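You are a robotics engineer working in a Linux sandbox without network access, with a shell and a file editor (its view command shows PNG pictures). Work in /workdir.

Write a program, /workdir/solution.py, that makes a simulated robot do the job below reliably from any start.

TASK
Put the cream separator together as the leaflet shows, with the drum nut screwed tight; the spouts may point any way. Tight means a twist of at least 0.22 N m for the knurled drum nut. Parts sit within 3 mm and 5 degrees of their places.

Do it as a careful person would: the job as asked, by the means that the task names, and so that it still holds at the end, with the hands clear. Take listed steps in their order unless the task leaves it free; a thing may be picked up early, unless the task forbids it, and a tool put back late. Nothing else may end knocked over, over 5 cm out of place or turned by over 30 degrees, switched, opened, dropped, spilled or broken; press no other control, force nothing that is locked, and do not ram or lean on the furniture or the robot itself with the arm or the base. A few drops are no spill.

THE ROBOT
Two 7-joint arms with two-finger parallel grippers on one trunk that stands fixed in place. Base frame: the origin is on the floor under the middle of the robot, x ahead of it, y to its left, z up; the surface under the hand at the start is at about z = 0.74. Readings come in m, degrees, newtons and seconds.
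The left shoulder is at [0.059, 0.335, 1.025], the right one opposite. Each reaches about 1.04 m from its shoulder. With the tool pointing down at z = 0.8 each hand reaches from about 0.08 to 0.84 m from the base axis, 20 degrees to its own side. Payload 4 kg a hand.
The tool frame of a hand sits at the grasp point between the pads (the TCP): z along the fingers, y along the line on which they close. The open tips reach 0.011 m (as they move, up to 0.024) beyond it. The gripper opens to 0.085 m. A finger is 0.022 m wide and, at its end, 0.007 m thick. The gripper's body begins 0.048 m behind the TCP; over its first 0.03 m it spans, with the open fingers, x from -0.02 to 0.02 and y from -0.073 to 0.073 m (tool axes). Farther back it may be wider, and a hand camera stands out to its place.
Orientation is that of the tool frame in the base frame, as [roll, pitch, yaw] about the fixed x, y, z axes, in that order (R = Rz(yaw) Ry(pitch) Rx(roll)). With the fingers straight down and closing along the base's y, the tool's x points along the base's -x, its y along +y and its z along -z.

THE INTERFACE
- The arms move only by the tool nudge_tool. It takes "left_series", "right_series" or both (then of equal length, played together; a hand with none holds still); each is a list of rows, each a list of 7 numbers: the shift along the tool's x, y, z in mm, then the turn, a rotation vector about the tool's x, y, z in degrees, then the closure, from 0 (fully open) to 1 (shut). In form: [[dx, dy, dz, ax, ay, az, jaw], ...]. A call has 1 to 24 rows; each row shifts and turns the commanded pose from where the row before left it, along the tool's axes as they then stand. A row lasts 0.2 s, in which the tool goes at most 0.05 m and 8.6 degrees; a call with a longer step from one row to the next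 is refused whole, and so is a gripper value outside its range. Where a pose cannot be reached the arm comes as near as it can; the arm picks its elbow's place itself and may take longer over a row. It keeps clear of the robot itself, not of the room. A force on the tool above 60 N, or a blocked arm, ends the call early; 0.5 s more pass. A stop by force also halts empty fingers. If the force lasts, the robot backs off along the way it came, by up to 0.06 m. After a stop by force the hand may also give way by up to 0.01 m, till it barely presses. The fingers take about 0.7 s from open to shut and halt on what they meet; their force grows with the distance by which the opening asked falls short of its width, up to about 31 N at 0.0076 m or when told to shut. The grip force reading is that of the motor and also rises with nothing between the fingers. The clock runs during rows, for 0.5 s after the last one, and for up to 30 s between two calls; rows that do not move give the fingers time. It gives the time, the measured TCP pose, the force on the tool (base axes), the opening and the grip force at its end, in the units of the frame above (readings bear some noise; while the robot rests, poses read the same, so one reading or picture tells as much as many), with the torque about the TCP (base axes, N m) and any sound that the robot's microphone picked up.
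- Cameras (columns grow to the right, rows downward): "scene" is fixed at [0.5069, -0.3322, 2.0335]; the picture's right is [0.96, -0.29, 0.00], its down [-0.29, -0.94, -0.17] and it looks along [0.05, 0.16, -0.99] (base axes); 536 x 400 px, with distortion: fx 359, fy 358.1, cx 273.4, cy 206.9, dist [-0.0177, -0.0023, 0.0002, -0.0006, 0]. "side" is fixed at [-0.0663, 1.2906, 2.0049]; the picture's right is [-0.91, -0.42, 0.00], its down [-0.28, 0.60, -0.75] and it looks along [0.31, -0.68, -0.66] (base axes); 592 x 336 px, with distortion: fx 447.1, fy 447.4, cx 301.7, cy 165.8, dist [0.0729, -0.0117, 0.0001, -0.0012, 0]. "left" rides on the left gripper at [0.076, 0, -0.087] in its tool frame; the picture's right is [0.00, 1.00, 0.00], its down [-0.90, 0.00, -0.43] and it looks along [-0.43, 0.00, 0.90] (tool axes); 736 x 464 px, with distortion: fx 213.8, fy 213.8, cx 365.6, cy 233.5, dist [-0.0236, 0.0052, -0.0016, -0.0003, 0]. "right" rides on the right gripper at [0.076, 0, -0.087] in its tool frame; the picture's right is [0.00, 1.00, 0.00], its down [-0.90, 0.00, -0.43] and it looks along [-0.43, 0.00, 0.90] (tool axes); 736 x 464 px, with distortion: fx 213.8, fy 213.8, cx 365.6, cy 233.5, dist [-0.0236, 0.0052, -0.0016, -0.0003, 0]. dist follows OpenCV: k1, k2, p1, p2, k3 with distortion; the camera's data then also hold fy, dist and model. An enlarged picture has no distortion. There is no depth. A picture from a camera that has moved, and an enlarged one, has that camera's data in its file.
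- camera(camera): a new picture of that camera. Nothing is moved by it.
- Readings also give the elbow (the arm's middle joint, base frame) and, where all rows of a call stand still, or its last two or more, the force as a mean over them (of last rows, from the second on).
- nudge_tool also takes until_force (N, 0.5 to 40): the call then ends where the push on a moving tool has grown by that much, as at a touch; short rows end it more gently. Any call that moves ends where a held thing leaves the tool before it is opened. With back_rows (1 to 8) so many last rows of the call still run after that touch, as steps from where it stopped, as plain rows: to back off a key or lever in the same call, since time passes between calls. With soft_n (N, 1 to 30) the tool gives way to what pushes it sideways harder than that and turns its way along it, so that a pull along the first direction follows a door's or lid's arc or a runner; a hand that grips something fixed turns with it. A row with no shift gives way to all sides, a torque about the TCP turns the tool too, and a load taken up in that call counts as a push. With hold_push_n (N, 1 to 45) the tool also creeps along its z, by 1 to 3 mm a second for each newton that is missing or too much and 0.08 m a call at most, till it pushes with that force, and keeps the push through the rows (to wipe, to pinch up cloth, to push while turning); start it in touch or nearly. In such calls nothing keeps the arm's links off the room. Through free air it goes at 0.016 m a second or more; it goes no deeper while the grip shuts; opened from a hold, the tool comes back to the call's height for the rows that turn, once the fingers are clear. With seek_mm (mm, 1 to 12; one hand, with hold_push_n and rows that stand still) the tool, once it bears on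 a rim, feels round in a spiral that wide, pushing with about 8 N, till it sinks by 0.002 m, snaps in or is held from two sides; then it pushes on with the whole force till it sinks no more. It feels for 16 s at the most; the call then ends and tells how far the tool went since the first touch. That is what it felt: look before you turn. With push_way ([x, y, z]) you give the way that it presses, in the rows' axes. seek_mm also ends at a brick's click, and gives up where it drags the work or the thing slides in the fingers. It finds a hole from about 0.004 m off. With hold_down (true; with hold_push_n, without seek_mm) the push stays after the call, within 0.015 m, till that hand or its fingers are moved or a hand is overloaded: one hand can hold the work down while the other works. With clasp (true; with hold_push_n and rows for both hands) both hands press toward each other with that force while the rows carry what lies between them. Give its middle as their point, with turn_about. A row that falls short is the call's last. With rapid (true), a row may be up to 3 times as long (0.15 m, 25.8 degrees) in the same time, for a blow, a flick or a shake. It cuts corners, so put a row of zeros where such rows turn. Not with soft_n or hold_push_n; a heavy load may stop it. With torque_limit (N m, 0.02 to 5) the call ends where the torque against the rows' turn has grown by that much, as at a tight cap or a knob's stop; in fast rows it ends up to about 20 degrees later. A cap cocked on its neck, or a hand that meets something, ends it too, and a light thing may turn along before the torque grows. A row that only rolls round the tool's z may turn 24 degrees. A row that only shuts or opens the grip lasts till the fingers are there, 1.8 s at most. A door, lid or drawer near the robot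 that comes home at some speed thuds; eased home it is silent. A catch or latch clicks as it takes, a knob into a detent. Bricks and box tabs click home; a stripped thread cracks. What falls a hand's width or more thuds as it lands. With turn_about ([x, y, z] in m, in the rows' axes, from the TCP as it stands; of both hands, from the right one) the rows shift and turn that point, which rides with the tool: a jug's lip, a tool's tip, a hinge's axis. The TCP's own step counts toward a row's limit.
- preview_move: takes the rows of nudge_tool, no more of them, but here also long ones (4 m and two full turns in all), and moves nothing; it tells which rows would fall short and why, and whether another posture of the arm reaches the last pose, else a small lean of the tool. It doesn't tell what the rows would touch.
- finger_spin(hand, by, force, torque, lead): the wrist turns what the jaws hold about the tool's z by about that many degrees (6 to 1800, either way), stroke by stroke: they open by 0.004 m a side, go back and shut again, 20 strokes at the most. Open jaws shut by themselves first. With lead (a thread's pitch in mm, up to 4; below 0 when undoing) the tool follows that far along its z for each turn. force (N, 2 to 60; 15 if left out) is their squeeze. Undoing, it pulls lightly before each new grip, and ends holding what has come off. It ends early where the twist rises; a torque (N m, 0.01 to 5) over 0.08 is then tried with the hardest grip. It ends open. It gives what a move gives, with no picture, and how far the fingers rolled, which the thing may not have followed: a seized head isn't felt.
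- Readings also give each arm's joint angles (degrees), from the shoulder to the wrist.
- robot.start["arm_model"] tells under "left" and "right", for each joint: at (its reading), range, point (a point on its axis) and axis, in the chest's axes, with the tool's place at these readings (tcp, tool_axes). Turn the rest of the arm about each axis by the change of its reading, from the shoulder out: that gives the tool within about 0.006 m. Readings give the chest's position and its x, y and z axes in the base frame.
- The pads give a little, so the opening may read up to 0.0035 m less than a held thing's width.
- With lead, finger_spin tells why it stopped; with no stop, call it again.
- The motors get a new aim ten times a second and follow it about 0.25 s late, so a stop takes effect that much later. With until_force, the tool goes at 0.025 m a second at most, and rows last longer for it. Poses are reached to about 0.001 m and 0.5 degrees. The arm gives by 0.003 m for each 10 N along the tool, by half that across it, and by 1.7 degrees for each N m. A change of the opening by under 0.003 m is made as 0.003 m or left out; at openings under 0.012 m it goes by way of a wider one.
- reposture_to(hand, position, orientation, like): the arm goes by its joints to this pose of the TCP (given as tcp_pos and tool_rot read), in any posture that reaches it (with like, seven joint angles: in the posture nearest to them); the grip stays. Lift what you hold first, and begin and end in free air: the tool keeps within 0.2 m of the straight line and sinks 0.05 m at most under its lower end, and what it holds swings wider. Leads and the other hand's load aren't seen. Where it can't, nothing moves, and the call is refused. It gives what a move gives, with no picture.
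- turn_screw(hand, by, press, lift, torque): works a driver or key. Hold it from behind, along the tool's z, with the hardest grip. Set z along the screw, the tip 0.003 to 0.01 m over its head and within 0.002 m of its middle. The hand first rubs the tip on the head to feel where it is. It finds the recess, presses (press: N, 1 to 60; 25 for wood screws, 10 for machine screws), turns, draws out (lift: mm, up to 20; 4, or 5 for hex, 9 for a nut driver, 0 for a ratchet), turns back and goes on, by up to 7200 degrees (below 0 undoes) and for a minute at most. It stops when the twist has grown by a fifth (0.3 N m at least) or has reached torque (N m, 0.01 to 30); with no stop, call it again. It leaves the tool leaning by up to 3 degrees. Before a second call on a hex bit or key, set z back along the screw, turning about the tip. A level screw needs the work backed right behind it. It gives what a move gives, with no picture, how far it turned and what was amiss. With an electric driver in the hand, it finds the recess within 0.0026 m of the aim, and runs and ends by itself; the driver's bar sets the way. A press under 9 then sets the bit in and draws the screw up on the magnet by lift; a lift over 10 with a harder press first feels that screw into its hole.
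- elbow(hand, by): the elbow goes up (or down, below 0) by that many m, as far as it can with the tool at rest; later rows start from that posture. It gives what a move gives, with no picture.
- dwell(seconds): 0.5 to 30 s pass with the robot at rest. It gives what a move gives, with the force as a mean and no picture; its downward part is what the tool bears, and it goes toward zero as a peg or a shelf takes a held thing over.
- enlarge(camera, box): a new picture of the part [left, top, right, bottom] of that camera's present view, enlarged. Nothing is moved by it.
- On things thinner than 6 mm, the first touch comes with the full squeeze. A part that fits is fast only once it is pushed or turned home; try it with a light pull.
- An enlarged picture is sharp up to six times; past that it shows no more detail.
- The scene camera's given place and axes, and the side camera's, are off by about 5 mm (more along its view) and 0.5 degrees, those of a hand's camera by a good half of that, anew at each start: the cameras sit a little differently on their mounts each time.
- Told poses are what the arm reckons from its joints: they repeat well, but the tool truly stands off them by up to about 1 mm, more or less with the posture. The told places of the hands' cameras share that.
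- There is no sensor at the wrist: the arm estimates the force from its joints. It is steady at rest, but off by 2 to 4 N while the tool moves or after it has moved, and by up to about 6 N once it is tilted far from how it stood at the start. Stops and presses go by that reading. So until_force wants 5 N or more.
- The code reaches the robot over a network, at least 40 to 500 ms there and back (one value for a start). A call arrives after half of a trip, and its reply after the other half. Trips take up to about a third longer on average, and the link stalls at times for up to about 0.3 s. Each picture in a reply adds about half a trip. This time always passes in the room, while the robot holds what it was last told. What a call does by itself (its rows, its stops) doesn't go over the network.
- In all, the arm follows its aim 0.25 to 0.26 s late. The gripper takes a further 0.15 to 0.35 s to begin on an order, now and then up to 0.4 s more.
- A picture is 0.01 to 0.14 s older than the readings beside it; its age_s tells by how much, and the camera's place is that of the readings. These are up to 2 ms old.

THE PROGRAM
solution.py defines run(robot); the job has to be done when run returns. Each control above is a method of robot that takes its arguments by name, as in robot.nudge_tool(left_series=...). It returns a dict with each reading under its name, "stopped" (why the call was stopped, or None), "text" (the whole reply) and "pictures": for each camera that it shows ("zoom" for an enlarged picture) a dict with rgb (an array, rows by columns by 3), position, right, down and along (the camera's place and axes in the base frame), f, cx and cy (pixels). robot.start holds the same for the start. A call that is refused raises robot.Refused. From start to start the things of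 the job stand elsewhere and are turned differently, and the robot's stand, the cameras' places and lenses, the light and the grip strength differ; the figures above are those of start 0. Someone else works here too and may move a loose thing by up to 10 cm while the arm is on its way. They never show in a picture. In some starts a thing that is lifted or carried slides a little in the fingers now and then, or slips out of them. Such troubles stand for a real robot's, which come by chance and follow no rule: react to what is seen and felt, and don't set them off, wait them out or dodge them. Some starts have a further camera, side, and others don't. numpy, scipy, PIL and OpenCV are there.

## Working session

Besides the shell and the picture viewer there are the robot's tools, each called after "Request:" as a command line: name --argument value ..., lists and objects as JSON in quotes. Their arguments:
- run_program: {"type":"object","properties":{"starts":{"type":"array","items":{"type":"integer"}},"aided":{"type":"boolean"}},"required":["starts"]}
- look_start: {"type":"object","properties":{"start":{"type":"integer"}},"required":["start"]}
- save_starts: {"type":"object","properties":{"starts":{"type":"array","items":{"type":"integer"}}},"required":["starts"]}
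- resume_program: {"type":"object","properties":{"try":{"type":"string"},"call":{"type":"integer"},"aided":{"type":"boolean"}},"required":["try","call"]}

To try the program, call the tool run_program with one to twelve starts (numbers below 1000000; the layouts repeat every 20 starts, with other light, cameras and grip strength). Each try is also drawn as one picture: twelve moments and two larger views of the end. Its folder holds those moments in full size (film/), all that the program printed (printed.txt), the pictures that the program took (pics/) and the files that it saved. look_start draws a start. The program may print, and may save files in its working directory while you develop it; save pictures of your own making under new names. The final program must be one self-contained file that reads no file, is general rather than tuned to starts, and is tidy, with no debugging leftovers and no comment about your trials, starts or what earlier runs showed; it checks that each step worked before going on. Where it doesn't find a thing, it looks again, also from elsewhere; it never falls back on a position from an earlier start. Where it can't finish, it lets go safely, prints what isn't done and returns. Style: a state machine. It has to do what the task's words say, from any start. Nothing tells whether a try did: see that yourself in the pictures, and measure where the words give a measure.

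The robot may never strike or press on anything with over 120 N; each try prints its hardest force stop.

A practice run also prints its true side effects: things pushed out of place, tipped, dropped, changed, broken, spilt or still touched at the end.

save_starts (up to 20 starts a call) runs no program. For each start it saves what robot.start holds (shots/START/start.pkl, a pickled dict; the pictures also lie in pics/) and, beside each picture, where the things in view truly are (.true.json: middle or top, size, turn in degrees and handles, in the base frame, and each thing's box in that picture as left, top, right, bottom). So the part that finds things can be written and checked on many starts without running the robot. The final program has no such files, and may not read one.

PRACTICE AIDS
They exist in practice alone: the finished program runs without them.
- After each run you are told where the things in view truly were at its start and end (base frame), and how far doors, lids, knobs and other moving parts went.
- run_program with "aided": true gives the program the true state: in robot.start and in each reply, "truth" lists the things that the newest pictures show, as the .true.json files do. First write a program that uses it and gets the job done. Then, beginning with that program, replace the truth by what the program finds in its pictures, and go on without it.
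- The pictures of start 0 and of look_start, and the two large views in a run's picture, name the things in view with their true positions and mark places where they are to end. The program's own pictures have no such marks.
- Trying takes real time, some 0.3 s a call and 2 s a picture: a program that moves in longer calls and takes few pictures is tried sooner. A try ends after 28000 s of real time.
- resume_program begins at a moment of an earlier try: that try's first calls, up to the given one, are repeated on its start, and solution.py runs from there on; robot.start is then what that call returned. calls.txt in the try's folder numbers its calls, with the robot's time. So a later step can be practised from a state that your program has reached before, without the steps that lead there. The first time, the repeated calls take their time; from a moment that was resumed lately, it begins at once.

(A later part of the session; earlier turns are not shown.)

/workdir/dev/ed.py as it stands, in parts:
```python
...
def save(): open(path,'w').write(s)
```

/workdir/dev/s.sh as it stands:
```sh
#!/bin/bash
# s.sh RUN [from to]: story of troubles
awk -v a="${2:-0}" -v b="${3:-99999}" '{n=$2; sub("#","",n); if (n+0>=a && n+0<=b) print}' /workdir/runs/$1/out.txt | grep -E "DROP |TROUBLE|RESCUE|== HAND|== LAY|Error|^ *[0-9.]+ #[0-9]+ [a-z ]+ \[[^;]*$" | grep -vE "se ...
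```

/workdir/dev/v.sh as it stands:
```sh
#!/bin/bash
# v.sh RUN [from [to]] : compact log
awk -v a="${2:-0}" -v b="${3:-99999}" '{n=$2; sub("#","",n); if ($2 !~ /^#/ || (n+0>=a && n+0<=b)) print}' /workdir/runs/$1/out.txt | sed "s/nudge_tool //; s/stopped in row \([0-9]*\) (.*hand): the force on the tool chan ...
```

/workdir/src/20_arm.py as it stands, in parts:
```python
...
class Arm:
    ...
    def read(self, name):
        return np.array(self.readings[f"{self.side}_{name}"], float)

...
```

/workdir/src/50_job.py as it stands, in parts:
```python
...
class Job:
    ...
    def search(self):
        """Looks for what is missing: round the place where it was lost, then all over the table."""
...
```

View /workdir/dev/o.png

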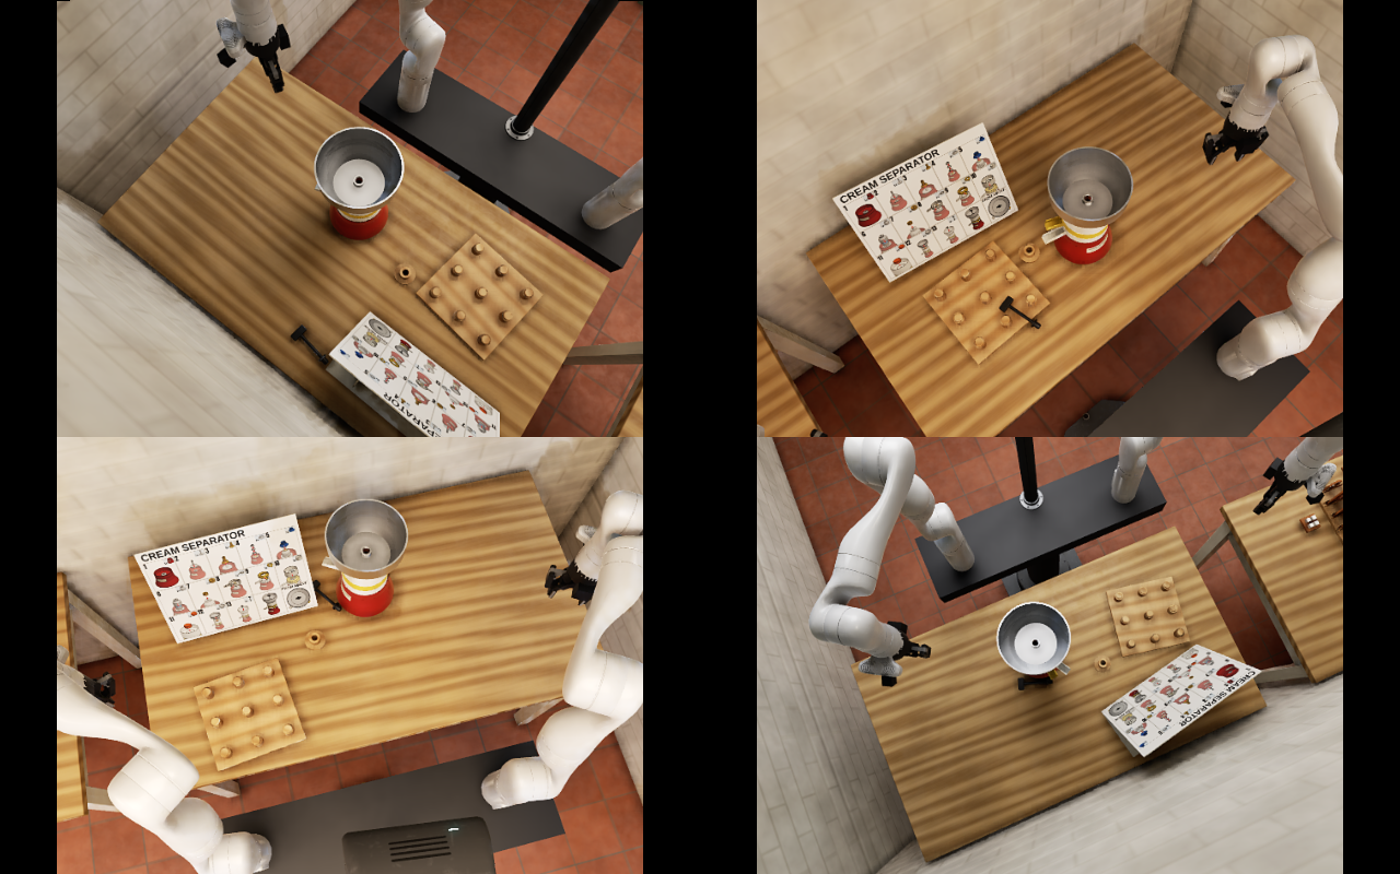

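```bash
cd /workdir && ls runs | sed 's/_start.*//' | uniq -c | awk '$1>=6{printf "%s(%s) ",$2,$1}'; echo; for d in runs/0{3[0-9],4[0-9],5[0-6]}_*; do if ! grep -q "DROP " $d/out.txt 2>/dev/null; then grep -H -E "left the|leaves|slipp|not seen in the fingers|did not come up" $d/out.txt | head -3; fi; done | cut -c1-210 | sed 's/runs\///; s/out.txt: *//' | tail -70
```

```text
008(6) 019(10) 020(9) 023(12) 033(12) 034(10) 039(10) 040(12) 044(12) 049(12) 050(12) 053(12) 056(12) 059(12) 
033_start73/315.2 #155     . nudge_tool l n=23  p=[486.8   0.1 921.7] f=[ 0.8 -0.8 -1.4] tq=[-0.08  0.11 -0.14] w=0.0 j=[ 43  43  12  67  -7  79 -10] stopped in row 18 (left hand): the held thing 
033_start73/315.2 #155 TROUBLE 1 the left arm did not get where it was sent: stopped in row 18 (left hand): the held thing left the tool; the commanded pose is now the measured one
033_start78/755.9 #391     . nudge_tool r n=24  p=[ 378.8 -334.7  837.8] f=[-2.9 -1.1 -2.2] tq=[ 0.42 -0.21 -0.28] w=0.0 j=[-18  30  -6 116 -14  49 -41] stopped in row 7 (right hand): the held thi
033_start78/755.9 #391 TROUBLE 2 the right arm did not get where it was sent: stopped in row 7 (right hand): the held thing left the tool; the commanded pose is now the measured one
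033_start80/745.5 #367     . nudge_tool r n=23  p=[ 426.1 -511.1  811.4] f=[-0.4  1.3 -0.6] tq=[-0.35 -0.1   0.03] w=0.0 j=[-21  35   7 108  -5  42  42] stopped in row 6 (right hand): the held thi
033_start80/745.5 #367 TROUBLE 1 the right arm did not get where it was sent: stopped in row 6 (right hand): the held thing left the tool; the commanded pose is now the measured one
040_start105/296.9 #158     . nudge_tool r n=9  p=[ 516.8 -206.2  898.4] f=[-1.8  0.2  0. ] tq=[-0.04 -0.16 -0.04] w=2.0 j=[  8  40 -12  80   8  74  22] stopped in row 1 (right hand): the held thi
040_start105/296.9 #158 TROUBLE 1 the right arm did not get where it was sent: stopped in row 1 (right hand): the held thing left the tool; the commanded pose is now the measured one
040_start105/339.9 #186 TROUBLE 3 the cone disc is not seen in the fingers
040_start109/257.3 #113     . nudge_tool r n=24  p=[448.6 -71.1 876.1] f=[-0.8 -0.3  3.4] tq=[-0.12 -0.14  0.13] w=28.3 j=[ 15  36 -28  94  19  56 -13] stopped in row 20 (right hand): the held thi
040_start109/257.3 #113 TROUBLE 1 the right arm did not get where it was sent: stopped in row 20 (right hand): the held thing left the tool; the commanded pose is now the measured one
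040_start111/741.4 #370     . nudge_tool r n=20  p=[ 544.2 -333.   847.8] f=[ 1.4  0.2 -0.1] tq=[-0.02  0.22  0.09] w=0.0 j=[-6 40 -9 89  7 56  5] stopped in row 5 (right hand): the held thing lef
040_start111/741.4 #370 TROUBLE 1 the right arm did not get where it was sent: stopped in row 5 (right hand): the held thing left the tool; the commanded pose is now the measured one
040_start114/104.6 #32     . nudge_tool r n=15  p=[363.  -98.6 889.2] f=[-0.5 -0.9 -0.8] tq=[ 0.1  -0.07  0.13] w=0.0 j=[ 13  23 -32 115  19  43 -31] stopped in row 7 (right hand): the held thing 
040_start114/104.6 #32 TROUBLE 1 the right arm did not get where it was sent: stopped in row 7 (right hand): the held thing left the tool; the commanded pose is now the measured one
040_start114/502.4 #239     . nudge_tool l n=16  p=[ 325.4 -271.9  819.8] f=[-1.   0.  -0.3] tq=[-0.03 -0.18 -0.22] w=0.0 j=[ 61  55 -14  62  17  57 -22] stopped in row 6 (left hand): the held thi
049_start135/783.6 #374     . nudge_tool r n=24  p=[ 359.3 -475.1  852.3] f=[-0.5 -0.7  1.1] tq=[ 0.   -0.4   0.13] w=0.0 j=[-18  29  15 111 -12  55 -18] stopped in row 8 (right hand): the held th
049_start135/783.6 #374 TROUBLE 1 the right arm did not get where it was sent: stopped in row 8 (right hand): the held thing left the tool; the commanded pose is now the measured one
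049_start135/926.7 #445     . nudge_tool r n=24  p=[ 377.1 -569.   950.1] f=[ 1.6  0.1 -0.9] tq=[-0.06  0.13 -0.01] w=0.0 j=[-20  22   0 102  24  65  36] stopped in row 19 (right hand): the held t
049_start137/715.8 #372     . nudge_tool r n=24  p=[ 233.9 -432.5  836.9] f=[-1.1 -3.  -0.9] tq=[ 0.51 -0.26 -0.17] w=0.0 j=[-24  29  25 127 -20  55  -7] stopped in row 7 (right hand): the held th
049_start137/715.8 #372 TROUBLE 2 the right arm did not get where it was sent: stopped in row 7 (right hand): the held thing left the tool; the commanded pose is now the measured one
049_start137/765.2 #394     . nudge_tool l n=24  p=[ 251.6 -331.1  825.6] f=[-2.  -1.3 -0.9] tq=[ 0.1  -0.22  0.01] w=0.0 j=[ 62  58 -18  58   8  56  22] stopped in row 7 (left hand): the held thi
049_start139/943.8 #397     . nudge_tool r n=23  p=[ 640.3 -323.6  897.2] f=[-2.5  0.9  1.3] tq=[-0.04 -0.49 -0.1 ] w=0.0 j=[ 5 49  9 58 -7 80 53] stopped in row 6 (right hand): the held thing lef
049_start139/943.8 #397 TROUBLE 1 the right arm did not get where it was sent: stopped in row 6 (right hand): the held thing left the tool; the commanded pose is now the measured one
049_start139/977.4 #411     . nudge_tool r n=22  p=[ 659.8 -284.9  892.7] f=[-1.   3.2  2.8] tq=[-0.5  -0.23 -0.07] w=0.0 j=[ 11  50  15  59 -12  76  17] stopped in row 5 (right hand): the held th
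050_start148/672.2 #357     . nudge_tool r n=4  p=[ 363.2 -490.   796.6] f=[-0.9  1.7 -0.1] tq=[-0.21  0.05 -0.09] w=0.0 j=[-16  35  24 118 -28  42  -9] stopped in row 4 (right hand): the held thi
050_start148/672.2 #357 TROUBLE 2 the right hand was stopped as it rose: stopped in row 4 (right hand): the held thing left the tool; the commanded pose is now the measured one
050_start148/860.1 #460     . nudge_tool r n=24  p=[ 736.8 -185.7  924.6] f=[-2.6  1.2  1.1] tq=[-0.29 -0.16 -0.1 ] w=29.7 j=[-20  60 -35  58 -17  60  95] stopped in row 8 (right hand): the held t
050_start149/97.2 #32     . nudge_tool r n=13  p=[490.5 -37.3 911.6] f=[-1.8 -2.   0.2] tq=[ 0.34 -0.32  0.04] w=0.0 j=[ 22  32 -18  92  13  50 -25] stopped in row 6 (right hand): the held thing 
050_start149/97.2 #32 TROUBLE 1 the right arm did not get where it was sent: stopped in row 6 (right hand): the held thing left the tool; the commanded pose is now the measured one
050_start149/257.7 #115     . nudge_tool r n=24  p=[445.9 -77.4 855.5] f=[-2.9 -1.2 -0.9] tq=[ 0.28 -0.49  0.03] w=0.0 j=[ 18  45 -26  84  17  70  -8] stopped in row 16 (right hand): the held thin
050_start151/848.4 #435     . nudge_tool r n=24  p=[ 818.1 -190.9  952.8] f=[ 0.5  1.  -1.8] tq=[-0.07 -0.12 -0.1 ] w=0.0 j=[  9  60  10  29 -17  75 -64] stopped in row 13 (right hand): the held t
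050_start151/848.4 #435 TROUBLE 1 the right arm did not get where it was sent: stopped in row 13 (right hand): the held thing left the tool; the commanded pose is now the measured one
050_start151/913.4 #468     . nudge_tool l n=22  p=[ 690.2  -83.2 1116.9] f=[-0.2  1.2  0.4] tq=[-0.16 -0.17 -0.02] w=22.7 j=[ 22  41  13  61 -69  62 -66] stopped in row 11 (left hand): the held t
051_start140/868.1 #473     . nudge_tool r n=24  p=[ 682.2 -426.4  891.4] f=[ 0.2 -0.5  0. ] tq=[-0.05 -0.13 -0.02] w=0.0 j=[-3 40  8 80 -4 44 -1] stopped in row 14 (right hand): the held thing le
051_start140/868.1 #473 TROUBLE 1 the right arm did not get where it was sent: stopped in row 14 (right hand): the held thing left the tool; the commanded pose is now the measured one
053_start153/454.7 #225     . nudge_tool l n=19  p=[ 360.1 -183.5  824.3] f=[-1.3 -2.1 -0.5] tq=[ 0.19 -0.32  0.09] w=0.0 j=[57 54 -6 63  5 68  2] stopped in row 7 (left hand): the held thing left
053_start153/454.7 #225 TROUBLE 1 the left arm did not get where it was sent: stopped in row 7 (left hand): the held thing left the tool; the commanded pose is now the measured one
053_start160/458.5 #236     . nudge_tool l n=19  p=[ 430.3 -239.4  817.4] f=[-1.3  0.1  1.9] tq=[-0.01 -0.26 -0.07] w=0.0 j=[ 69  60  27  54 -24  64  -2] stopped in row 7 (left hand): the held thi
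053_start160/458.5 #236 TROUBLE 1 the left arm did not get where it was sent: stopped in row 7 (left hand): the held thing left the tool; the commanded pose is now the measured one
053_start160/927.9 #467     . nudge_tool l n=24  p=[708.7 187.6 806.9] f=[-1.1  1.2  1.6] tq=[-0.01  0.34 -0.05] w=24.2 j=[ -7  55  -2  85 -69  43  99] stopped in row 5 (left hand): the held thing
053_start161/318.2 #157     . nudge_tool l n=24  p=[475.8  89.9 900.8] f=[-1.3 -1.1 -1.6] tq=[-0.02 -0.22  0.17] w=19.6 j=[ 28  38  -3  81   2  71 -10] stopped in row 19 (left hand): the held thin
053_start161/318.2 #157 TROUBLE 1 the left arm did not get where it was sent: stopped in row 19 (left hand): the held thing left the tool; the commanded pose is now the measured one
053_start161/513.0 #265     . nudge_tool l n=16  p=[ 378.2 -101.9  839.1] f=[-0.6 -1.5 -2.1] tq=[ 0.09 -0.19 -0.11] w=12.8 j=[ 47  45 -12  81  10  58 -22] stopped in row 5 (left hand): the held th
053_start163/392.1 #205     . nudge_tool r n=23  p=[ 429.6 -264.9  849.8] f=[-0.6 -1.4 -1. ] tq=[ 0.16 -0.11 -0.05] w=54.0 j=[  1  33 -13 104   8  56  -8] stopped in row 6 (right hand): the held t
053_start163/392.1 #205 TROUBLE 1 the right arm did not get where it was sent: stopped in row 6 (right hand): the held thing left the tool; the commanded pose is now the measured one
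056_start164/722.0 #326     . nudge_tool r n=24  p=[ 450.4 -474.1  867.2] f=[-0.9  1.1 -1.2] tq=[-0.18 -0.19 -0.09] w=0.0 j=[-26  32  -9 100   5  56  42] stopped in row 9 (right hand): the held th
056_start164/722.0 #326 TROUBLE 1 the right arm did not get where it was sent: stopped in row 9 (right hand): the held thing left the tool; the commanded pose is now the measured one
056_start166/231.3 #113     . nudge_tool r n=24  p=[519.4 -77.3 845.9] f=[-0.7  3.6  0.9] tq=[-0.63 -0.25 -0.26] w=42.0 j=[ 11  48 -31  79  24  65  -9] stopped in row 18 (right hand): the held thi
056_start166/231.3 #113 TROUBLE 1 the right arm did not get where it was sent: stopped in row 18 (right hand): the held thing left the tool; the commanded pose is now the measured one
056_start166/568.7 #285     . nudge_tool r n=24  p=[ 384.4 -173.1  811.9] f=[-0.9  1.3  0.8] tq=[-0.28 -0.33 -0.24] w=0.0 j=[ 57  33  31 120 -11  33 -77] stopped in row 6 (right hand): the held th
056_start168/398.1 #185     . nudge_tool r n=24  p=[344.  -72.2 839.6] f=[-1.1  0.8  1. ] tq=[-0.22 -0.12 -0.08] w=0.8 j=[ 10  36 -36 110  16  45   7] stopped in row 24 (right hand): the held thin
056_start168/398.1 #185 TROUBLE 1 the right arm did not get where it was sent: stopped in row 24 (right hand): the held thing left the tool; the commanded pose is now the measured one
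056_start168/598.1 #280     . nudge_tool l n=22  p=[ 358.6 -119.9  847.9] f=[ 0.1  3.4 -2.5] tq=[-0.48 -0.25 -0.16] w=0.0 j=[ 54  39 -10  90  18  46 -50] stopped in row 6 (left hand): the held thi
056_start169/257.8 #130     . nudge_tool r n=24  p=[373.4  -2.2 837.2] f=[ 1.1 -0.1 -0.4] tq=[-0.05  0.09  0.11] w=0.0 j=[ 32  46 -24  84  17  69 -17] stopped in row 16 (right hand): the held thin
056_start169/257.8 #130 TROUBLE 1 the right arm did not get where it was sent: stopped in row 16 (right hand): the held thing left the tool; the commanded pose is now the measured one
056_start169/743.2 #387     . nudge_tool r n=21  p=[ 690.1 -167.5  852.8] f=[ 0.3 -0.2 -1.6] tq=[-0.07 -0.03  0.13] w=0.0 j=[15 56  2 51 -2 72 27] stopped in row 4 (right hand): the held thing lef
056_start172/126.4 #52     . nudge_tool r n=17  p=[ 513.5 -140.   886.1] f=[ 0.9  1.4 -1.2] tq=[-0.29  0.08 -0.2 ] w=0.0 j=[ 12  32 -15  95  10  50  21] stopped in row 5 (right hand): the held thi
056_start172/126.4 #52 TROUBLE 1 the right arm did not get where it was sent: stopped in row 5 (right hand): the held thing left the tool; the commanded pose is now the measured one
056_start173/356.1 #176     . nudge_tool r n=24  p=[423.4  -8.8 881.5] f=[-0.6 -2.  -0.5] tq=[ 0.45 -0.13 -0.08] w=0.0 j=[ 22  39 -29  88  16  60   2] stopped in row 21 (right hand): the held thin
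056_start173/356.1 #176 TROUBLE 1 the right arm did not get where it was sent: stopped in row 21 (right hand): the held thing left the tool; the commanded pose is now the measured one
056_start173/846.7 #427     . nudge_tool r n=11 {'until_force': 8.0} p=[ 670.  -311.6  782.8] f=[ 0.2 -1.6 -0.8] tq=[0.3  0.05 0.01] w=0.0 j=[  5  49   2  83   4  36 -22] stopped in row 1 (right h
056_start175/488.6 #242     . nudge_tool r n=24  p=[ 388.  -366.2  809.2] f=[0.3 1.5 2.5] tq=[-0.09 -0.36 -0.13] w=0.0 j=[-35  32 -27 123   8  31  92] stopped in row 6 (right hand): the held thing
056_start175/488.6 #242 TROUBLE 1 the right arm did not get where it was sent: stopped in row 6 (right hand): the held thing left the tool; the commanded pose is now the measured one
056_start175/520.9 #257     . nudge_tool r n=24  p=[ 445.4 -374.5  820.6] f=[-0.8  2.3  1.8] tq=[-0.2  -0.43 -0.14] w=0.0 j=[ 24  34  32 115 -11  37 -75] stopped in row 7 (right hand): the held th
```

```bash
cd /workdir && cat > dev/t60.py <<'E'
import re,sys,glob,collections
names=['motor','drumbase','distr']+['disc']*8+['cone','hood','nut','skim','cream','chamber','float','bowl','tap','done']
cnt=collections.Counter(); runs=0; slipruns=0; lst=[]
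for d in sorted(glob.glob('runs/0*_start*')):
    b=int(d[5:8])
    if b not in [int(a) for a in sys.argv[1:]]: continue
    try: L=open(d+'/out.txt').read().split('\n')
    except: continue
    if any('DROP ' in l for l in L): continue
    runs+=1; k=0; st=''; n=0
    for l in L:
        m=re.search(r'== (\w+) (\d+)',l)
        if m: st,k=m.group(1),int(m.group(2))
        if 'TROUBLE' in l and ('left the tool' in l or 'not seen in the fingers' in l or 'did not come up' in l):
            cnt[names[k]]+=1; n+=1
            if names[k] in ('tap','bowl','chamber','float','skim','cream'): lst.append((d[5:],names[k],st))
    slipruns+=n>0
print(runs,slipruns,cnt); print(lst)
E
python3 dev/t60.py 23 33 34 39 40 44 49 50 53 56
```

```text
96 29 Counter({'nut': 11, 'disc': 11, 'skim': 7, 'bowl': 5, 'tap': 4, 'drumbase': 3, 'distr': 2, 'cone': 2, 'hood': 2, 'chamber': 1, 'cream': 1})
[('033_start78', 'skim', 'RECOVER'), ('033_start80', 'skim', 'RECOVER'), ('040_start111', 'chamber', 'RECOVER'), ('049_start135', 'skim', 'RECOVER'), ('049_start135', 'bowl', 'RECOVER'), ('049_start137', 'skim', 'RECOVER'), ('049_start137', 'skim', 'RECOVER'), ('049_start139', 'bowl', 'RECOVER'), ('049_start139', 'bowl', 'RECOVER'), ('050_start148', 'skim', 'RECOVER'), ('050_start148', 'tap', 'RECOVER'), ('050_start151', 'bowl', 'RECOVER'), ('050_start151', 'tap', 'RECOVER'), ('053_start160', 'tap', 'RECOVER'), ('056_start164', 'skim', 'RECOVER'), ('056_start169', 'cream', 'RECOVER'), ('056_start175', 'bowl', 'RECOVER'), ('056_start175', 'tap', 'RECOVER')]
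```

```bash
cd /workdir && for n in 177 178 180 181; do echo "== $n"; c=$(grep "DROP drum nut" runs/059_start$n/out.txt | tail -1 | awk '{print $2}' | tr -d '#'); bash dev/s.sh 059_start$n $c | head -12; done; python3 - <<'E'
from PIL import Image
import glob
ims=[Image.open(sorted(glob.glob(f'runs/059_start{n}/film/*.png'))[-1]).convert('RGB').crop((50,0,590,400)) for n in (177,178,180,181)]
W,H=648,480
o=Image.new('RGB',(2*W,2*H))
for i,im in enumerate(ims[:4]): o.paste(im.resize((W,H),Image.LANCZOS),((i%2)*W,(i//2)*H))
o.save('dev/o.png')
E
```

```text
== 177
#455 DROP drum nut 8/18 [505 -81 867]
#455 TROUBLE 1 D
#477 drum nut [481 51 756] t86
#477 TROUBLE 2 no hand can bring the drum nut to its place
#482 drum nut [478 36 785] t93
#482 == TAKE 13 drum nut at [478 35 784] tilt 93 left cost 6 lean -12 take -89 w34 h8 RESCUE
#484 TROUBLE 3 the drum nut is not where it was
#497 drum nut [480 52 766] t86
#497 TROUBLE 4 no hand can bring the drum nut to its place
#503 drum nut [479 53 778] t85
#503 == TAKE 13 drum nut at [479 52 778] tilt 85 left cost 6 lean -10 take -90 w34 h8 RESCUE
#506 TROUBLE 5 the drum nut is not where it was
== 178
#436 DROP drum nut 14/22 [746 -151 953]
#436 TROUBLE 1 D
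#440 TROUBLE 2 the drum nut is not seen on its seat
#466 drum nut [662 -366 786] t92
#466 == TAKE 13 drum nut at [662 -366 786] tilt 92 right cost 6 lean -8 take -1 w16 h8 RESCUE
#474 TROUBLE 3 the grip on the drum nut reads 0 m
#476 == TAKE 13 drum nut at [667 -366 779] tilt 99 right cost 6 lean -6 take -89 w34 h8 RESCUE
#478 TROUBLE 4 the drum nut is not where it was
#486 drum nut [663 -353 783] t89
#486 == TAKE 13 drum nut at [662 -353 783 ] tilt 89 right cost 6 lean -16 take 89 w34 h8 RESCUE
#488 TROUBLE 5 the drum nut is not where it was
#503 drum nut [652 -347 781] t87
== 180
#310 DROP drum nut 13/20 [588 -169 944]
#310 TROUBLE 1 D
#319 cream spout [633 -342 740]
#319 TROUBLE 2 no hand can bring the drum nut to its place
#324 drum nut [604 -216 751] t93
#324 TROUBLE 3 no hand can bring the drum nut to its place
#377 drum nut [628 211 783] t100
#377 == TAKE 13 drum nut at [627 211 783] tilt 100 left cost 6 lean -5 take 14 w34 h8 RESCUE
#380 TROUBLE 4 the drum nut is not where it was
#390 drum nut [613 196 786] t92
#390 == TAKE 13 drum nut at [613 196 785] tilt 92 left cost 6 lean -13 take -76 w34 h8 RESCUE
#393 TROUBLE 5 the drum nut is not where it was
== 181
#329 DROP drum nut 12/19 [494 -70 938]
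#329 TROUBLE 1 D
#349 drum nut [495 -75 858] t120
#349 TROUBLE 2 no hand can bring the drum nut to its place
#408 TROUBLE 5 the drum nut is not to be found
#416 drum nut [494 -75 859] t120
#416 == TAKE 13 drum nut at [494 -75 859 ] tilt 120 right cost 7 lean -0 take 38 w34 h8 RESCUE
#418 TROUBLE 6 the drum nut lies otherwise than it seemed to
#420 TROUBLE 7 no hand can bring the drum nut to its place
#488 TROUBLE 10 the drum nut is not to be found
#500 drum nut [494 -75 859] t120
#500 == TAKE 13 drum nut at [494 -75 859] tilt 120 right cost 7 lean -0 take 38 w34 h8 RESCUE
```

View /workdir/dev/o.png

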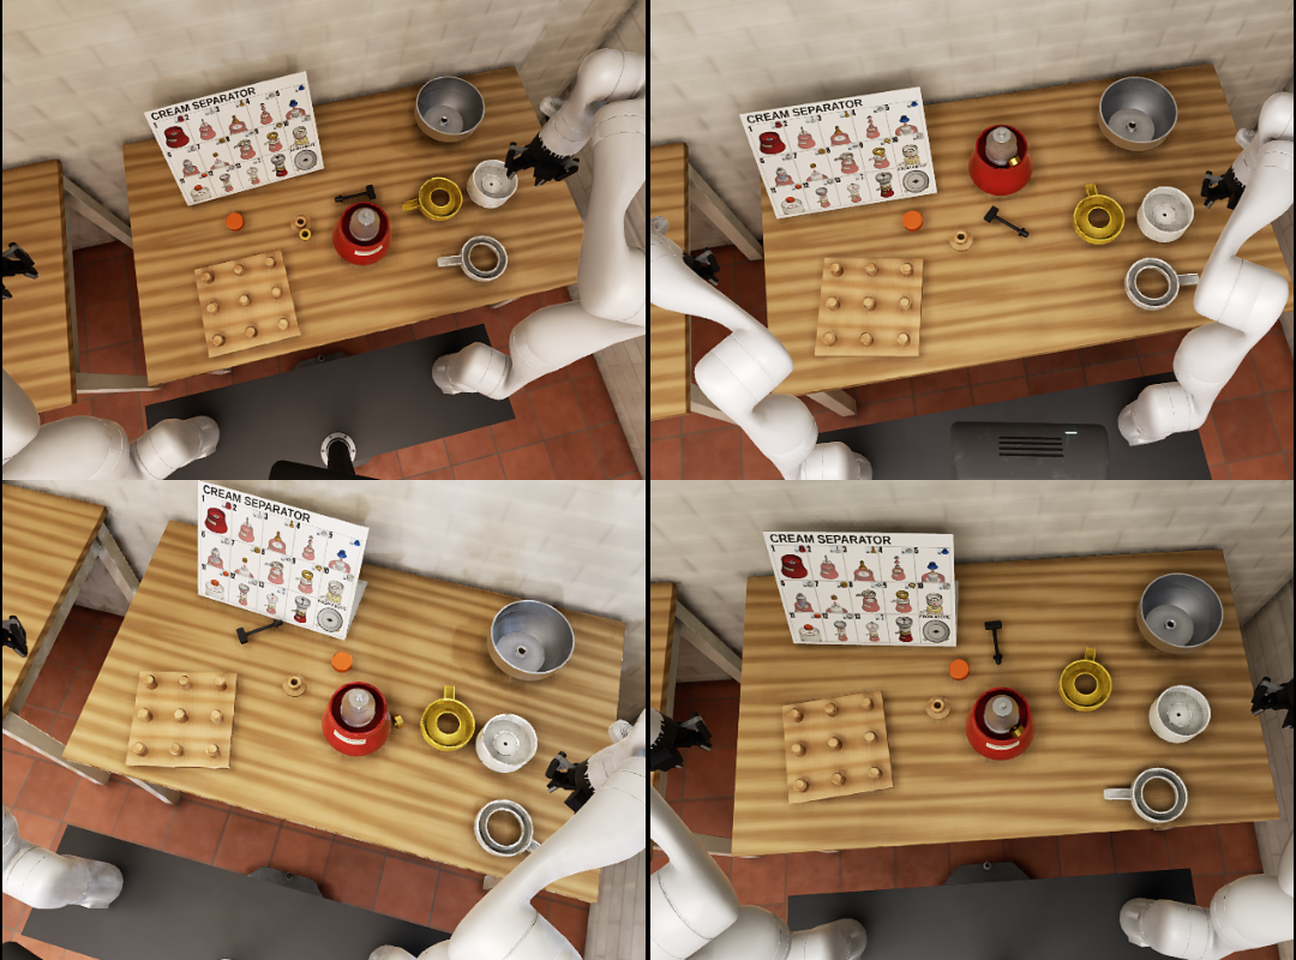

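```bash
cd /workdir && cat dev/show2.py | head -40; bash dev/v.sh 059_start177 470 478 | cut -c1-170; bash dev/v.sh 059_start181 414 420 | cut -c1-170
```

```text
"""show2.py RUN:call[r] ... : pictures of several runs, scaled"""
exec(open('/workdir/dev/show.py').read())
ims=[]; sc=float(os.environ.get('SC',0.75)); cols=int(os.environ.get('COLS',3))
for a in sys.argv[1:]:
    run,c=a.split(':'); run=glob.glob('/workdir/runs/'+run.replace('_','_start'))[0]; raw=c.endswith('r'); L,v=get(run,int(c.rstrip('r'))); im=paint(v,[])
    if not raw:
        for k,s in enumerate(L['seen']): paint(v,[unpack(p) for p in s['after']],[unpack(p) for p in s['others']],im,[(0,255,0),(0,0,255),(255,0,255),(0,255,255)][k%4])
    im=cv2.resize(im,(int(736*sc),int(464*sc)),interpolation=cv2.INTER_AREA); cv2.putText(im,a,(5,20),0,0.6,(0,0,255),2); ims.append(im)
while len(ims)>cols and len(ims)%cols: ims.append(ims[0]*0)
cv2.imwrite('/workdir/dev/o.png',np.vstack([np.hstack(ims[i:i+cols]) for i in range(0,len(ims),cols)]))
1038.2 #470 . l n=11 p=[494.5 -67.9 979.5] f=[0. -0.3 1.5] w=48.9 j=[39 42 -6 57 4 81 26] 
1045.9 #472 . l n=11 p=[405.2 38.3 879.6] f=[1.4 0. 0.6] w=48.9 j=[48 30 12 100 -7 50 -34] 
1051.7 #474 . l n=11 p=[403.8 -198.5 971.3] f=[0.9 0.3 -1.6] w=48.9 j=[60 49 10 45 -8 87 -53] 
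1061.3 #476 . l n=17 p=[453.6 97.8 896.4] f=[3.4 -2. 0.8] w=48.9 j=[27 29 -5 97 3 53 37] 
1061.3 #477 missing [] cpu 29.3
1061.3 #477 drum nut [481 51 756] t86
1061.3 #477 == CHOOSE 13 
1061.3 #477 == RECOVER 13 
1061.3 #477 TROUBLE 2 no hand can bring the drum nut to its place
1061.3 #477 == SEARCH 13 
1070.5 #478 . l n=24 p=[458.7 18.7 963.9] f=[1.4 -0.2 0.] w=48.9 j=[49 31 19 81 -10 70 -54] 
1042.2 #415 . r n=11 p=[412.6 -79.7 975.8] f=[2.7 -1. -1.2] w=26.5 j=[38 20 4 95 -2 65 -34] 
1042.2 #416 missing [] cpu 15.3
1042.2 #416 drum nut [494 -75 859] t120
1042.2 #416 == CHOOSE 13 
1042.2 #416 == TAKE 13 drum nut at [494.14 -75.04 859.4] tilt 120 right cost 7.28 lean -0 take 38 w34 h8 RESCUE
1050.4 #417 . r n=8 p=[489.9 -80.2 928.9] f=[1.2 0.2 0.2] w=51.2 j=[28 32 -3 86 1 62 8] 
1050.4 #418 see drum nut 1 sup 0.70 n 57 [0.49 0.06 0.15 0. 0. -0.84]
1050.4 #418 see drum nut 1 sup 0.75 n 60 [-1.14 0.51 -2.46 0.21 -0.98 0.]
1050.4 #418 == RECOVER 13 
1050.4 #418 TROUBLE 6 the drum nut lies otherwise than it seemed to
1052.2 #419 . r n=1 p=[489.6 -80.4 928.7] f=[1.4 0.3 0.7] w=51.2 j=[28 32 -2 86 1 62 8] 
1054.0 #420 . r n=4 p=[489.1 -80.6 959.1] f=[0.7 -1.2 -1.2] w=51.2 j=[28 30 -3 83 1 67 8] 
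1054.0 #420 == CHOOSE 13 
1054.0 #420 == RECOVER 13 
1054.0 #420 TROUBLE 7 no hand can bring the drum nut to its place
1054.0 #420 == SEARCH 13 
```

```bash
cd /workdir && SC=0.62 COLS=3 python3 dev/show2.py 059_177:477r 059_177:477 059_177:475r 059_181:418r 059_181:418 059_180:324r
```

```text
(no output)
```

View /workdir/dev/o.png

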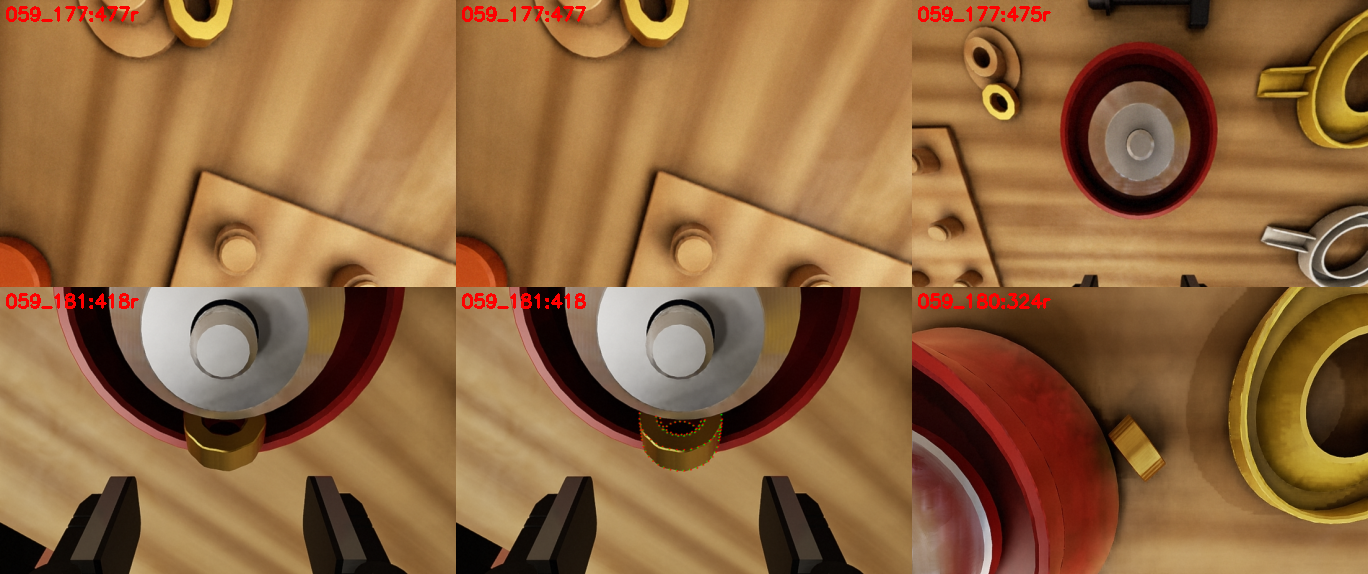

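```bash
cd /workdir && cat dev/t55.py; cat dev/show.py | head -30; sed -n 1,212p src/15_shapes.py | grep -vE '^\s*$' | sed -n 1,200p | cut -c1-130
```

```text
"""plan at a CHOOSE snapshot"""
exec(open('/workdir/dev/t11.py').read().split("if __file__")[0])
run='runs/'+sys.argv[1]; d=[s for n,s in LOG[run]['snaps'] if n=='CHOOSE' and s['calls']==int(sys.argv[2])][0]
j=job(d); t=time.time(); print(j.choose(),desc(j),j.move.grip.width,type(j.move.grip).__name__,time.time()-t)
m=j.move; pl,ax=holding(j.part,m.load); e=j.best_ending(m.arm,m.grip,m.load,(pl+0.04*UP,ax),j.stands(j.part)); print(e.cost,e.spot.place,e.onward and (e.onward.grip.height,e.onward.load.axes[:,2]))
a=j.arms[0]; w=j.rest_pose(a)[0]+WRIST_TO_TCP*UP-a.shoulder; r=np.linalg.norm(w); print('pitch',np.degrees(np.arccos(w[2]/r))-corner(UPPER_ARM,r,FOREARM),a.ease(*j.rest_pose(a)))
"""show.py RUN call [call...] : pictures with the fitted edges"""
exec(open('/workdir/dev/env.py').read())
SH={s.name:s for s in [*ORDER,STAND,PEG,LEAFLET]}
SH["rack"]=PEG
def unpack(p): return Thing(SH[p[0]],p[1],p[2])
def load_view(run,L):
    fs=sorted(glob.glob(f'{run}/pics/*_zoom.png'),key=lambda f:int(os.path.basename(f).split('_')[0])) 
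    first=min(v['call'] for v in LOG[run]['views']); 
    idx=[v['call'] for v in LOG[run]['views']].index(L['call'])
    f=fs[idx+len(fs)-len(LOG[run]['views'])]
    rgb=cv2.imread(f)[:,:,::-1].copy(); p,a,fo,c=L['told']
    pic=dict(rgb=rgb,position=p,right=a[0],down=a[1],along=a[2],f=fo,cx=c[0],cy=c[1])
    tp,ta,w=L['tool']; pads,front,_=hand_boxes(w)
    return View(pic,FakeArm(L['side'],L['mount']),[tp+box_points(lo-MM,hi+MM,1.0)@ta.T for lo,hi in (*pads,*front)])
class _Logs(dict):
    def __missing__(s,run): s[run]=pickle.load(open(run+'/log.pkl','rb')); return s[run]
LOG=_Logs()
def get(run,call): 
    L=[v for v in LOG[run]['views'] if v['call']==call][0]; return L,load_view(run,L)
if __file__.endswith('show.py'):
    run=sys.argv[1]; ims=[]
    for c in sys.argv[2:]:
        raw=c.endswith('r'); L,v=get(run,int(c.rstrip('r'))); im=paint(v,[])
        if not raw:
            for k,s in enumerate(L['seen']):
                paint(v,[unpack(p) for p in s['after']],[unpack(p) for p in s['others']],im,[(0,255,0),(0,0,255),(255,0,255),(0,255,255)][k%4])
        cv2.putText(im,c,(5,20),0,0.7,(0,0,255),2); ims.append(im)
    while len(ims)>1 and len(ims)%2: ims.append(ims[0]*0)
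    out=np.vstack([np.hstack(ims[i:i+2]) for i in range(0,len(ims),2)])
    cv2.imwrite('/workdir/dev/o.png',out)
# ---------------------------------------------------------------- the parts' shapes
def box_points(low, high, spacing):
    """Points on the faces of a box."""
    counts = np.ceil(np.subtract(high, low) / spacing).astype(int) + 1
    index = np.indices(counts).reshape(3, -1).T
    index = index[((index == 0) | (index == counts - 1)).any(axis=1)]
    return low + index / np.maximum(counts - 1, 1) * np.subtract(high, low)
def box_silhouette(box, camera):
    """The edges of a box between a face that a camera sees and one that it doesn't."""
    facing = np.array([camera < box[0], camera > box[1]])
    for along in range(3):
        a, b = (along + 1) % 3, (along + 2) % 3
        for side_a, side_b in np.ndindex(2, 2):
            if facing[side_a, a] != facing[side_b, b]:
                line = box * 0.85 + box[::-1] * 0.15
                line[:, a], line[:, b] = box[side_a, a], box[side_b, b]
                yield line
def ring(radius, height, count):
    around = level((np.arange(count) + 0.5) * 360.0 / count)
    return radius * around + height * UP, np.cross(UP, around)
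class Shape:
    """A body that is round about its z axis, but for some boxes. All arguments are in mm.
    outline: (radius, height) corners of its section; circles: its sharp round edges;
    flanks: smooth sides whose silhouettes show; boxes: (low, high) corners, whose silhouettes
    count if the body has no paint; paint: (radius, height, colour) of a face seen from above;
    low_circles and low_flanks count only for a camera that looks from the side or from below.
    """
    CELL = 0.5 * MM
    def __init__(self, name, outline=(), circles=(), flanks=(), boxes=(), paint=None,
                 low_circles=(), low_flanks=()):
        self.name, self.paint = name, paint
        self.outline = np.reshape(outline, (-1, 2)) * MM
        self.circles = np.reshape(circles, (-1, 2)) * MM
        self.flanks = np.reshape(flanks, (-1, 2, 2)) * MM
        self.all_circles = np.reshape([*circles, *low_circles], (-1, 2)) * MM
        self.all_flanks = np.reshape([*flanks, *low_flanks], (-1, 2, 2)) * MM
        self.boxes = np.reshape(boxes, (-1, 2, 3)) * MM
        self.radius, self.height = self.outline.max(axis=0, initial=0.0)
        self.section = np.zeros([round(size / self.CELL) + 4 for size in (self.height, self.radius)], np.uint8)
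        if len(outline):
            cv2.fillPoly(self.section, [np.int32(np.round(self.outline / self.CELL)) + [0, 1]], 1)
            self.section = cv2.erode(self.section, np.ones((3, 3), np.uint8))
        self.cloud = self.surface(1.8 * MM)
        self.probe = self.surface(7 * MM)
        self.size = np.linalg.norm(self.probe, axis=1).max()
    def surface(self, spacing):
        points = [box_points(low, high, spacing) for low, high in self.boxes]
        for a, b in zip(self.outline, np.roll(self.outline, -1, axis=0)):
            for r, z in np.linspace(a, b, int(np.linalg.norm(b - a) / spacing) + 1, endpoint=False):
                points.append(ring(r, z, int(2 * np.pi * r / spacing) + 1)[0])
        return np.vstack(points)
    def resting_tilts(self):
        """The tilts at which the body can rest on a flat top: on a side of its hull under its middle."""
        hull = cv2.convexHull(np.float32([*self.outline, (0, 0), (0, self.height)]))[:, 0]
        sides = np.roll(hull, -1, axis=0) - hull
        share = (([0, self.height / 2] - hull) * sides).sum(axis=1) / (sides ** 2).sum(axis=1)
        stable = (abs(share - 0.5) < 0.55) & ((2 * hull + sides)[:, 0] > 0)
        return np.round(abs(heading_of(sides[stable])), 1)
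    def holds(self, points):
        """Which points lie inside the body."""
        rows, columns = self.section.shape
        row = np.clip(points[..., 2] / self.CELL + 1.5, 0, rows - 1).astype(int)
        radius = np.hypot(points[..., 0], points[..., 1])
        inside = self.section[row, np.minimum(radius / self.CELL + 0.5, columns - 1).astype(int)] > 0
        for low, high in self.boxes:
            inside |= ((points > low + self.CELL) & (points < high - self.CELL)).all(axis=-1)
        return inside
    def edges(self, camera):
        """Points on the edges that a camera may see, and the edges' directions there."""
        above = unit(camera)[2] > 0.5
        circles, flanks = (self.circles, self.flanks) if above else (self.all_circles, self.all_flanks)
        pieces = [ring(r, z, int(np.clip(1.5 * r / MM + 12, 20, 80))) for r, z in circles]
        lines = [] if self.paint else [l for box in self.boxes for l in box_silhouette(box, camera)]
        for (r0, z0), (r1, z1) in flanks:
            cosine = (r0 + (r1 - r0) * (camera[2] - z0) / (z1 - z0)) / (np.hypot(*camera[:2]) + MM)
            if abs(cosine) < 0.9:
                apart = np.degrees(np.arccos(cosine)) * np.array([-1, 1])
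                for out in level(heading_of(camera) + apart):
                    lines.append((r0 * out + z0 * UP, r1 * out + z1 * UP))
        for a, b in lines:
            count = int(np.linalg.norm(b - a) / (3 * MM)) + 2
            pieces.append((np.linspace(a, b, count), np.tile(unit(b - a), (count, 1))))
        return np.vstack([p for p, _ in pieces]), np.vstack([d for _, d in pieces])
def spout(name, inside, circles, nozzle, paint):
    outline = [(54.5, 6), (54.5, 0), (58.5, 0), (58.5, 6), (64, 6), (64, 32), (61, 32), (60, 31), *inside]
    return Shape(name, outline, [(64, 32), (60, 31), *circles], paint=paint,
                 boxes=[((63, -13, 4), (64 + nozzle, 13, 24))], low_circles=[(64, 6), (54.5, 0.5)])
MOTOR = Shape("motor base",
              [(0, 0), (86, 0), (86, 14), (66, 80), (66, 112), (62, 112), (60, 110), (60, 86),
               (20, 86), (20, 90), (6, 90), (6, 98), (0, 98)],
              [(66, 112), (60, 110), (20, 90)], paint=(40, 86, "red"))
DRUM_BASE = Shape("drum base", [(0, 0), (40, 0), (40, 12), (8, 12), (8, 90), (6, 93), (0, 93)],
                  [(40, 12), (6, 93)], [((8, 20), (8, 76))], paint=(26, 12, "grey"),
                  low_circles=[(40, 0.7)])
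DISTRIBUTOR = Shape("distributor",
                    [(10.5, 0), (28, 0), (28, 1), (16, 16), (12, 16), (12, 55), (10.3, 57), (8.5, 57),
                     (8.5, 2)],
                    [(28, 1), (16, 16), (8.5, 57)], [((12, 20), (12, 52))], paint=(22, 8, "brass"),
                    low_circles=[(10.5, 0), (8.5, 2)], low_flanks=[((27, 2.3), (17, 14.8))])
HOLLOW_CONE = [(12.6, 13.3), (15.2, 13.3), (25.9, 0), (29, 0), (29, 0.8)]
DISC = Shape("cone disc", [*HOLLOW_CONE, (16.7, 16), (12.6, 16)],
             [(29, 0.8), (16.7, 16), (12.6, 16)], paint=(14.7, 16, "grey"),
             low_circles=[(16.8, 13.2), (12.6, 13.3)], low_flanks=[((28, 2), (17.7, 14.8))])
PARTING_CONE = Shape("parting cone", [*HOLLOW_CONE, (17.2, 15.5), (17.2, 27), (12.6, 27)],
                     [(29, 0.8), (17, 26.7), (12.6, 27)], paint=(15, 27, "blue"),
                     low_circles=[(16.8, 13.2), (12.6, 13.3)],
                     low_flanks=[((28, 2), (18, 14.5)), ((17.2, 17), (17.2, 25))])
HOOD = Shape("drum hood",
             [(34.5, 0), (37.5, 0), (37.5, 38), (20.5, 58), (21.6, 59), (21.6, 66), (20.4, 68),
              (8.6, 68), (8.6, 55), (18, 55), (34.5, 36)],
             [(21.6, 67.5), (8.6, 68)], [((37.5, 4), (37.5, 34))], paint=(15, 68, "grey"),
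             low_circles=[(37.5, 0), (34.5, 0), (37.5, 38)], low_flanks=[((36, 39.8), (22, 56.2))])
NUT = Shape("drum nut", [(10, 0), (17, 0), (17, 16), (8.4, 16), (8.4, 1.7)],
            [(16.7, 16), (8.4, 16)], paint=(12.5, 16, "brass"),
            low_circles=[(16.7, 0), (10, 0), (8.4, 1.7)], low_flanks=[((16.8, 2), (16.8, 14))])
SKIM_SPOUT = spout("skim spout", [(60, 9), (44, 9), (44, 28.4), (40.8, 28.4), (40.8, 6)],
                   [(44, 28.4), (40.8, 28.4)], 61, (62.3, 32, "grey"))
CREAM_SPOUT = spout("cream spout", [(60, 10), (48.5, 10), (31, 28.6), (27.7, 28.4), (45, 6)],
                    [(27.7, 28.4)], 46, (40, 20, "yellow"))
CHAMBER = Shape("float chamber",
                [(54.5, 0), (58.5, 0), (58.5, 6), (64, 6), (64, 68), (61, 68), (60, 67), (60, 35.4),
                 (30.7, 35.4), (30.7, 40), (27, 39), (27, 35.4), (4.8, 35.4), (4.8, 31.5), (54.5, 31.5)],
                [(64, 68), (60, 67), (30.7, 40), (4.8, 35.4)], paint=(16, 35.4, "grey"),
                low_circles=[(64, 6), (54.5, 0.5), (4.8, 31.5)], low_flanks=[((64, 9), (64, 65))])
FLOAT = Shape("float", [(0, 0), (24, 0), (26, 2), (26, 18), (24, 20), (0, 20)],
              [(26, 18), (26, 2)], paint=(14, 20, "orange"), low_flanks=[((26, 4), (26, 16))])
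BOWL = Shape("bowl",
             [(8.2, 0), (58.5, 0), (58.5, 6), (64, 6), (64, 15), (101, 62), (101, 101.3), (96.9, 101.3),
              (96.9, 62), (58, 12), (13.5, 12), (13.5, 24.2), (10.4, 24.2), (8.2, 22)],
             [(101, 101.3), (96.9, 101.3), (8.2, 22)], paint=(99, 101.3, "grey"))
TAP = Shape("tap",
            [(0, 0), (5, 0), (7.2, 5), (7.2, 17.3), (12, 17.3), (12, 21.4), (4.2, 21.4), (4.2, 104),
             (0, 104)],
            [(11.9, 17.3), (11.9, 21.4), (5, 0)], [((4.2, 28), (4.2, 100)), ((7.2, 6), (7.2, 16))],
            [((-5.8, -20.9, 103.5), (5.8, 20.9, 121.3))])
STAND = Shape("stand", [(0, 0), (30, 0), (30, 6), (15.5, 6), (15.5, 26), (8.5, 26), (8.5, 6), (0, 6)],
              [(30, 6), (15.5, 26), (8.5, 26)], paint=(23, 6, "wood"))
PEG = Shape("peg", [(0, 0), (14.5, 0), (14.5, 36), (11.4, 36), (11.4, 41), (0, 41)], [(11, 41), (14.5, 36)],
            boxes=[((-38, -38, 0), (38, 38, 10))], paint=(5, 41, "wood"))
LEAFLET = Shape("leaflet", boxes=[((-4, -214, 0), (2, 214, 330))])
CONES = (DISC, PARTING_CONE)
NOZZLES = {shape: Shape("nozzle", boxes=shape.boxes / MM) for shape in (SKIM_SPOUT, CREAM_SPOUT)}
PEG_SHELF, PEG_PITCH, TAP_MIDDLE = 23 * MM, 88 * MM, 60.5 * MM
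# The leaflet's steps: each part, and the height in mm over the table at which its foot ends.
STEPS = [(MOTOR, 0), (DRUM_BASE, 90), (DISTRIBUTOR, 101.5), *[(DISC, 104 + 3.85 * k) for k in range(8)],
         (PARTING_CONE, 134.8), (HOOD, 101.3), (NUT, 169.1), (SKIM_SPOUT, 106), (CREAM_SPOUT, 131.8),
         (CHAMBER, 158), (FLOAT, 194), (BOWL, 220), (TAP, 227.7)]
ORDER = [shape for shape, _ in STEPS]
class Thing:
    """A shape at a place; `axes` turns the shape's own axes into the base frame."""
    def __init__(self, shape, place, axes=None):
        self.shape, self.place = shape, np.array(place, float)
        self.axes = np.eye(3) if axes is None else axes
    def to_base(self, points):
        return self.place + points @ self.axes.T
    def to_own(self, points):
        return (points - self.place) @ self.axes
    def carried(self, place, axes):
        """The thing in the base frame, if it is given in a frame that stands at this pose."""
        return Thing(self.shape, place + axes @ self.place, axes @ self.axes)
    def seen_from(self, place, axes):
        return Thing(self.shape, (self.place - place) @ axes, axes.T @ self.axes)
    def turned(self, rotation):
        """The thing after a rotation about its middle."""
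        return Thing(self.shape, self.middle + rotation @ (self.place - self.middle), rotation @ self.axes)
    def flipped(self):
        return self.turned(turn(180 * self.axes[:, 0]))
    @property
    def middle(self):
        return self.to_base(self.shape.height / 2 * UP)
    @property
    def lowest(self):
        return self.to_base(self.shape.cloud)[:, 2].min()
    @property
    def tilt(self):
        return float(np.degrees(np.arccos(np.clip(self.axes[2, 2], -1, 1))))
def apart(a, b):
    return float(np.linalg.norm((a.place - b.place)[:2]))
```

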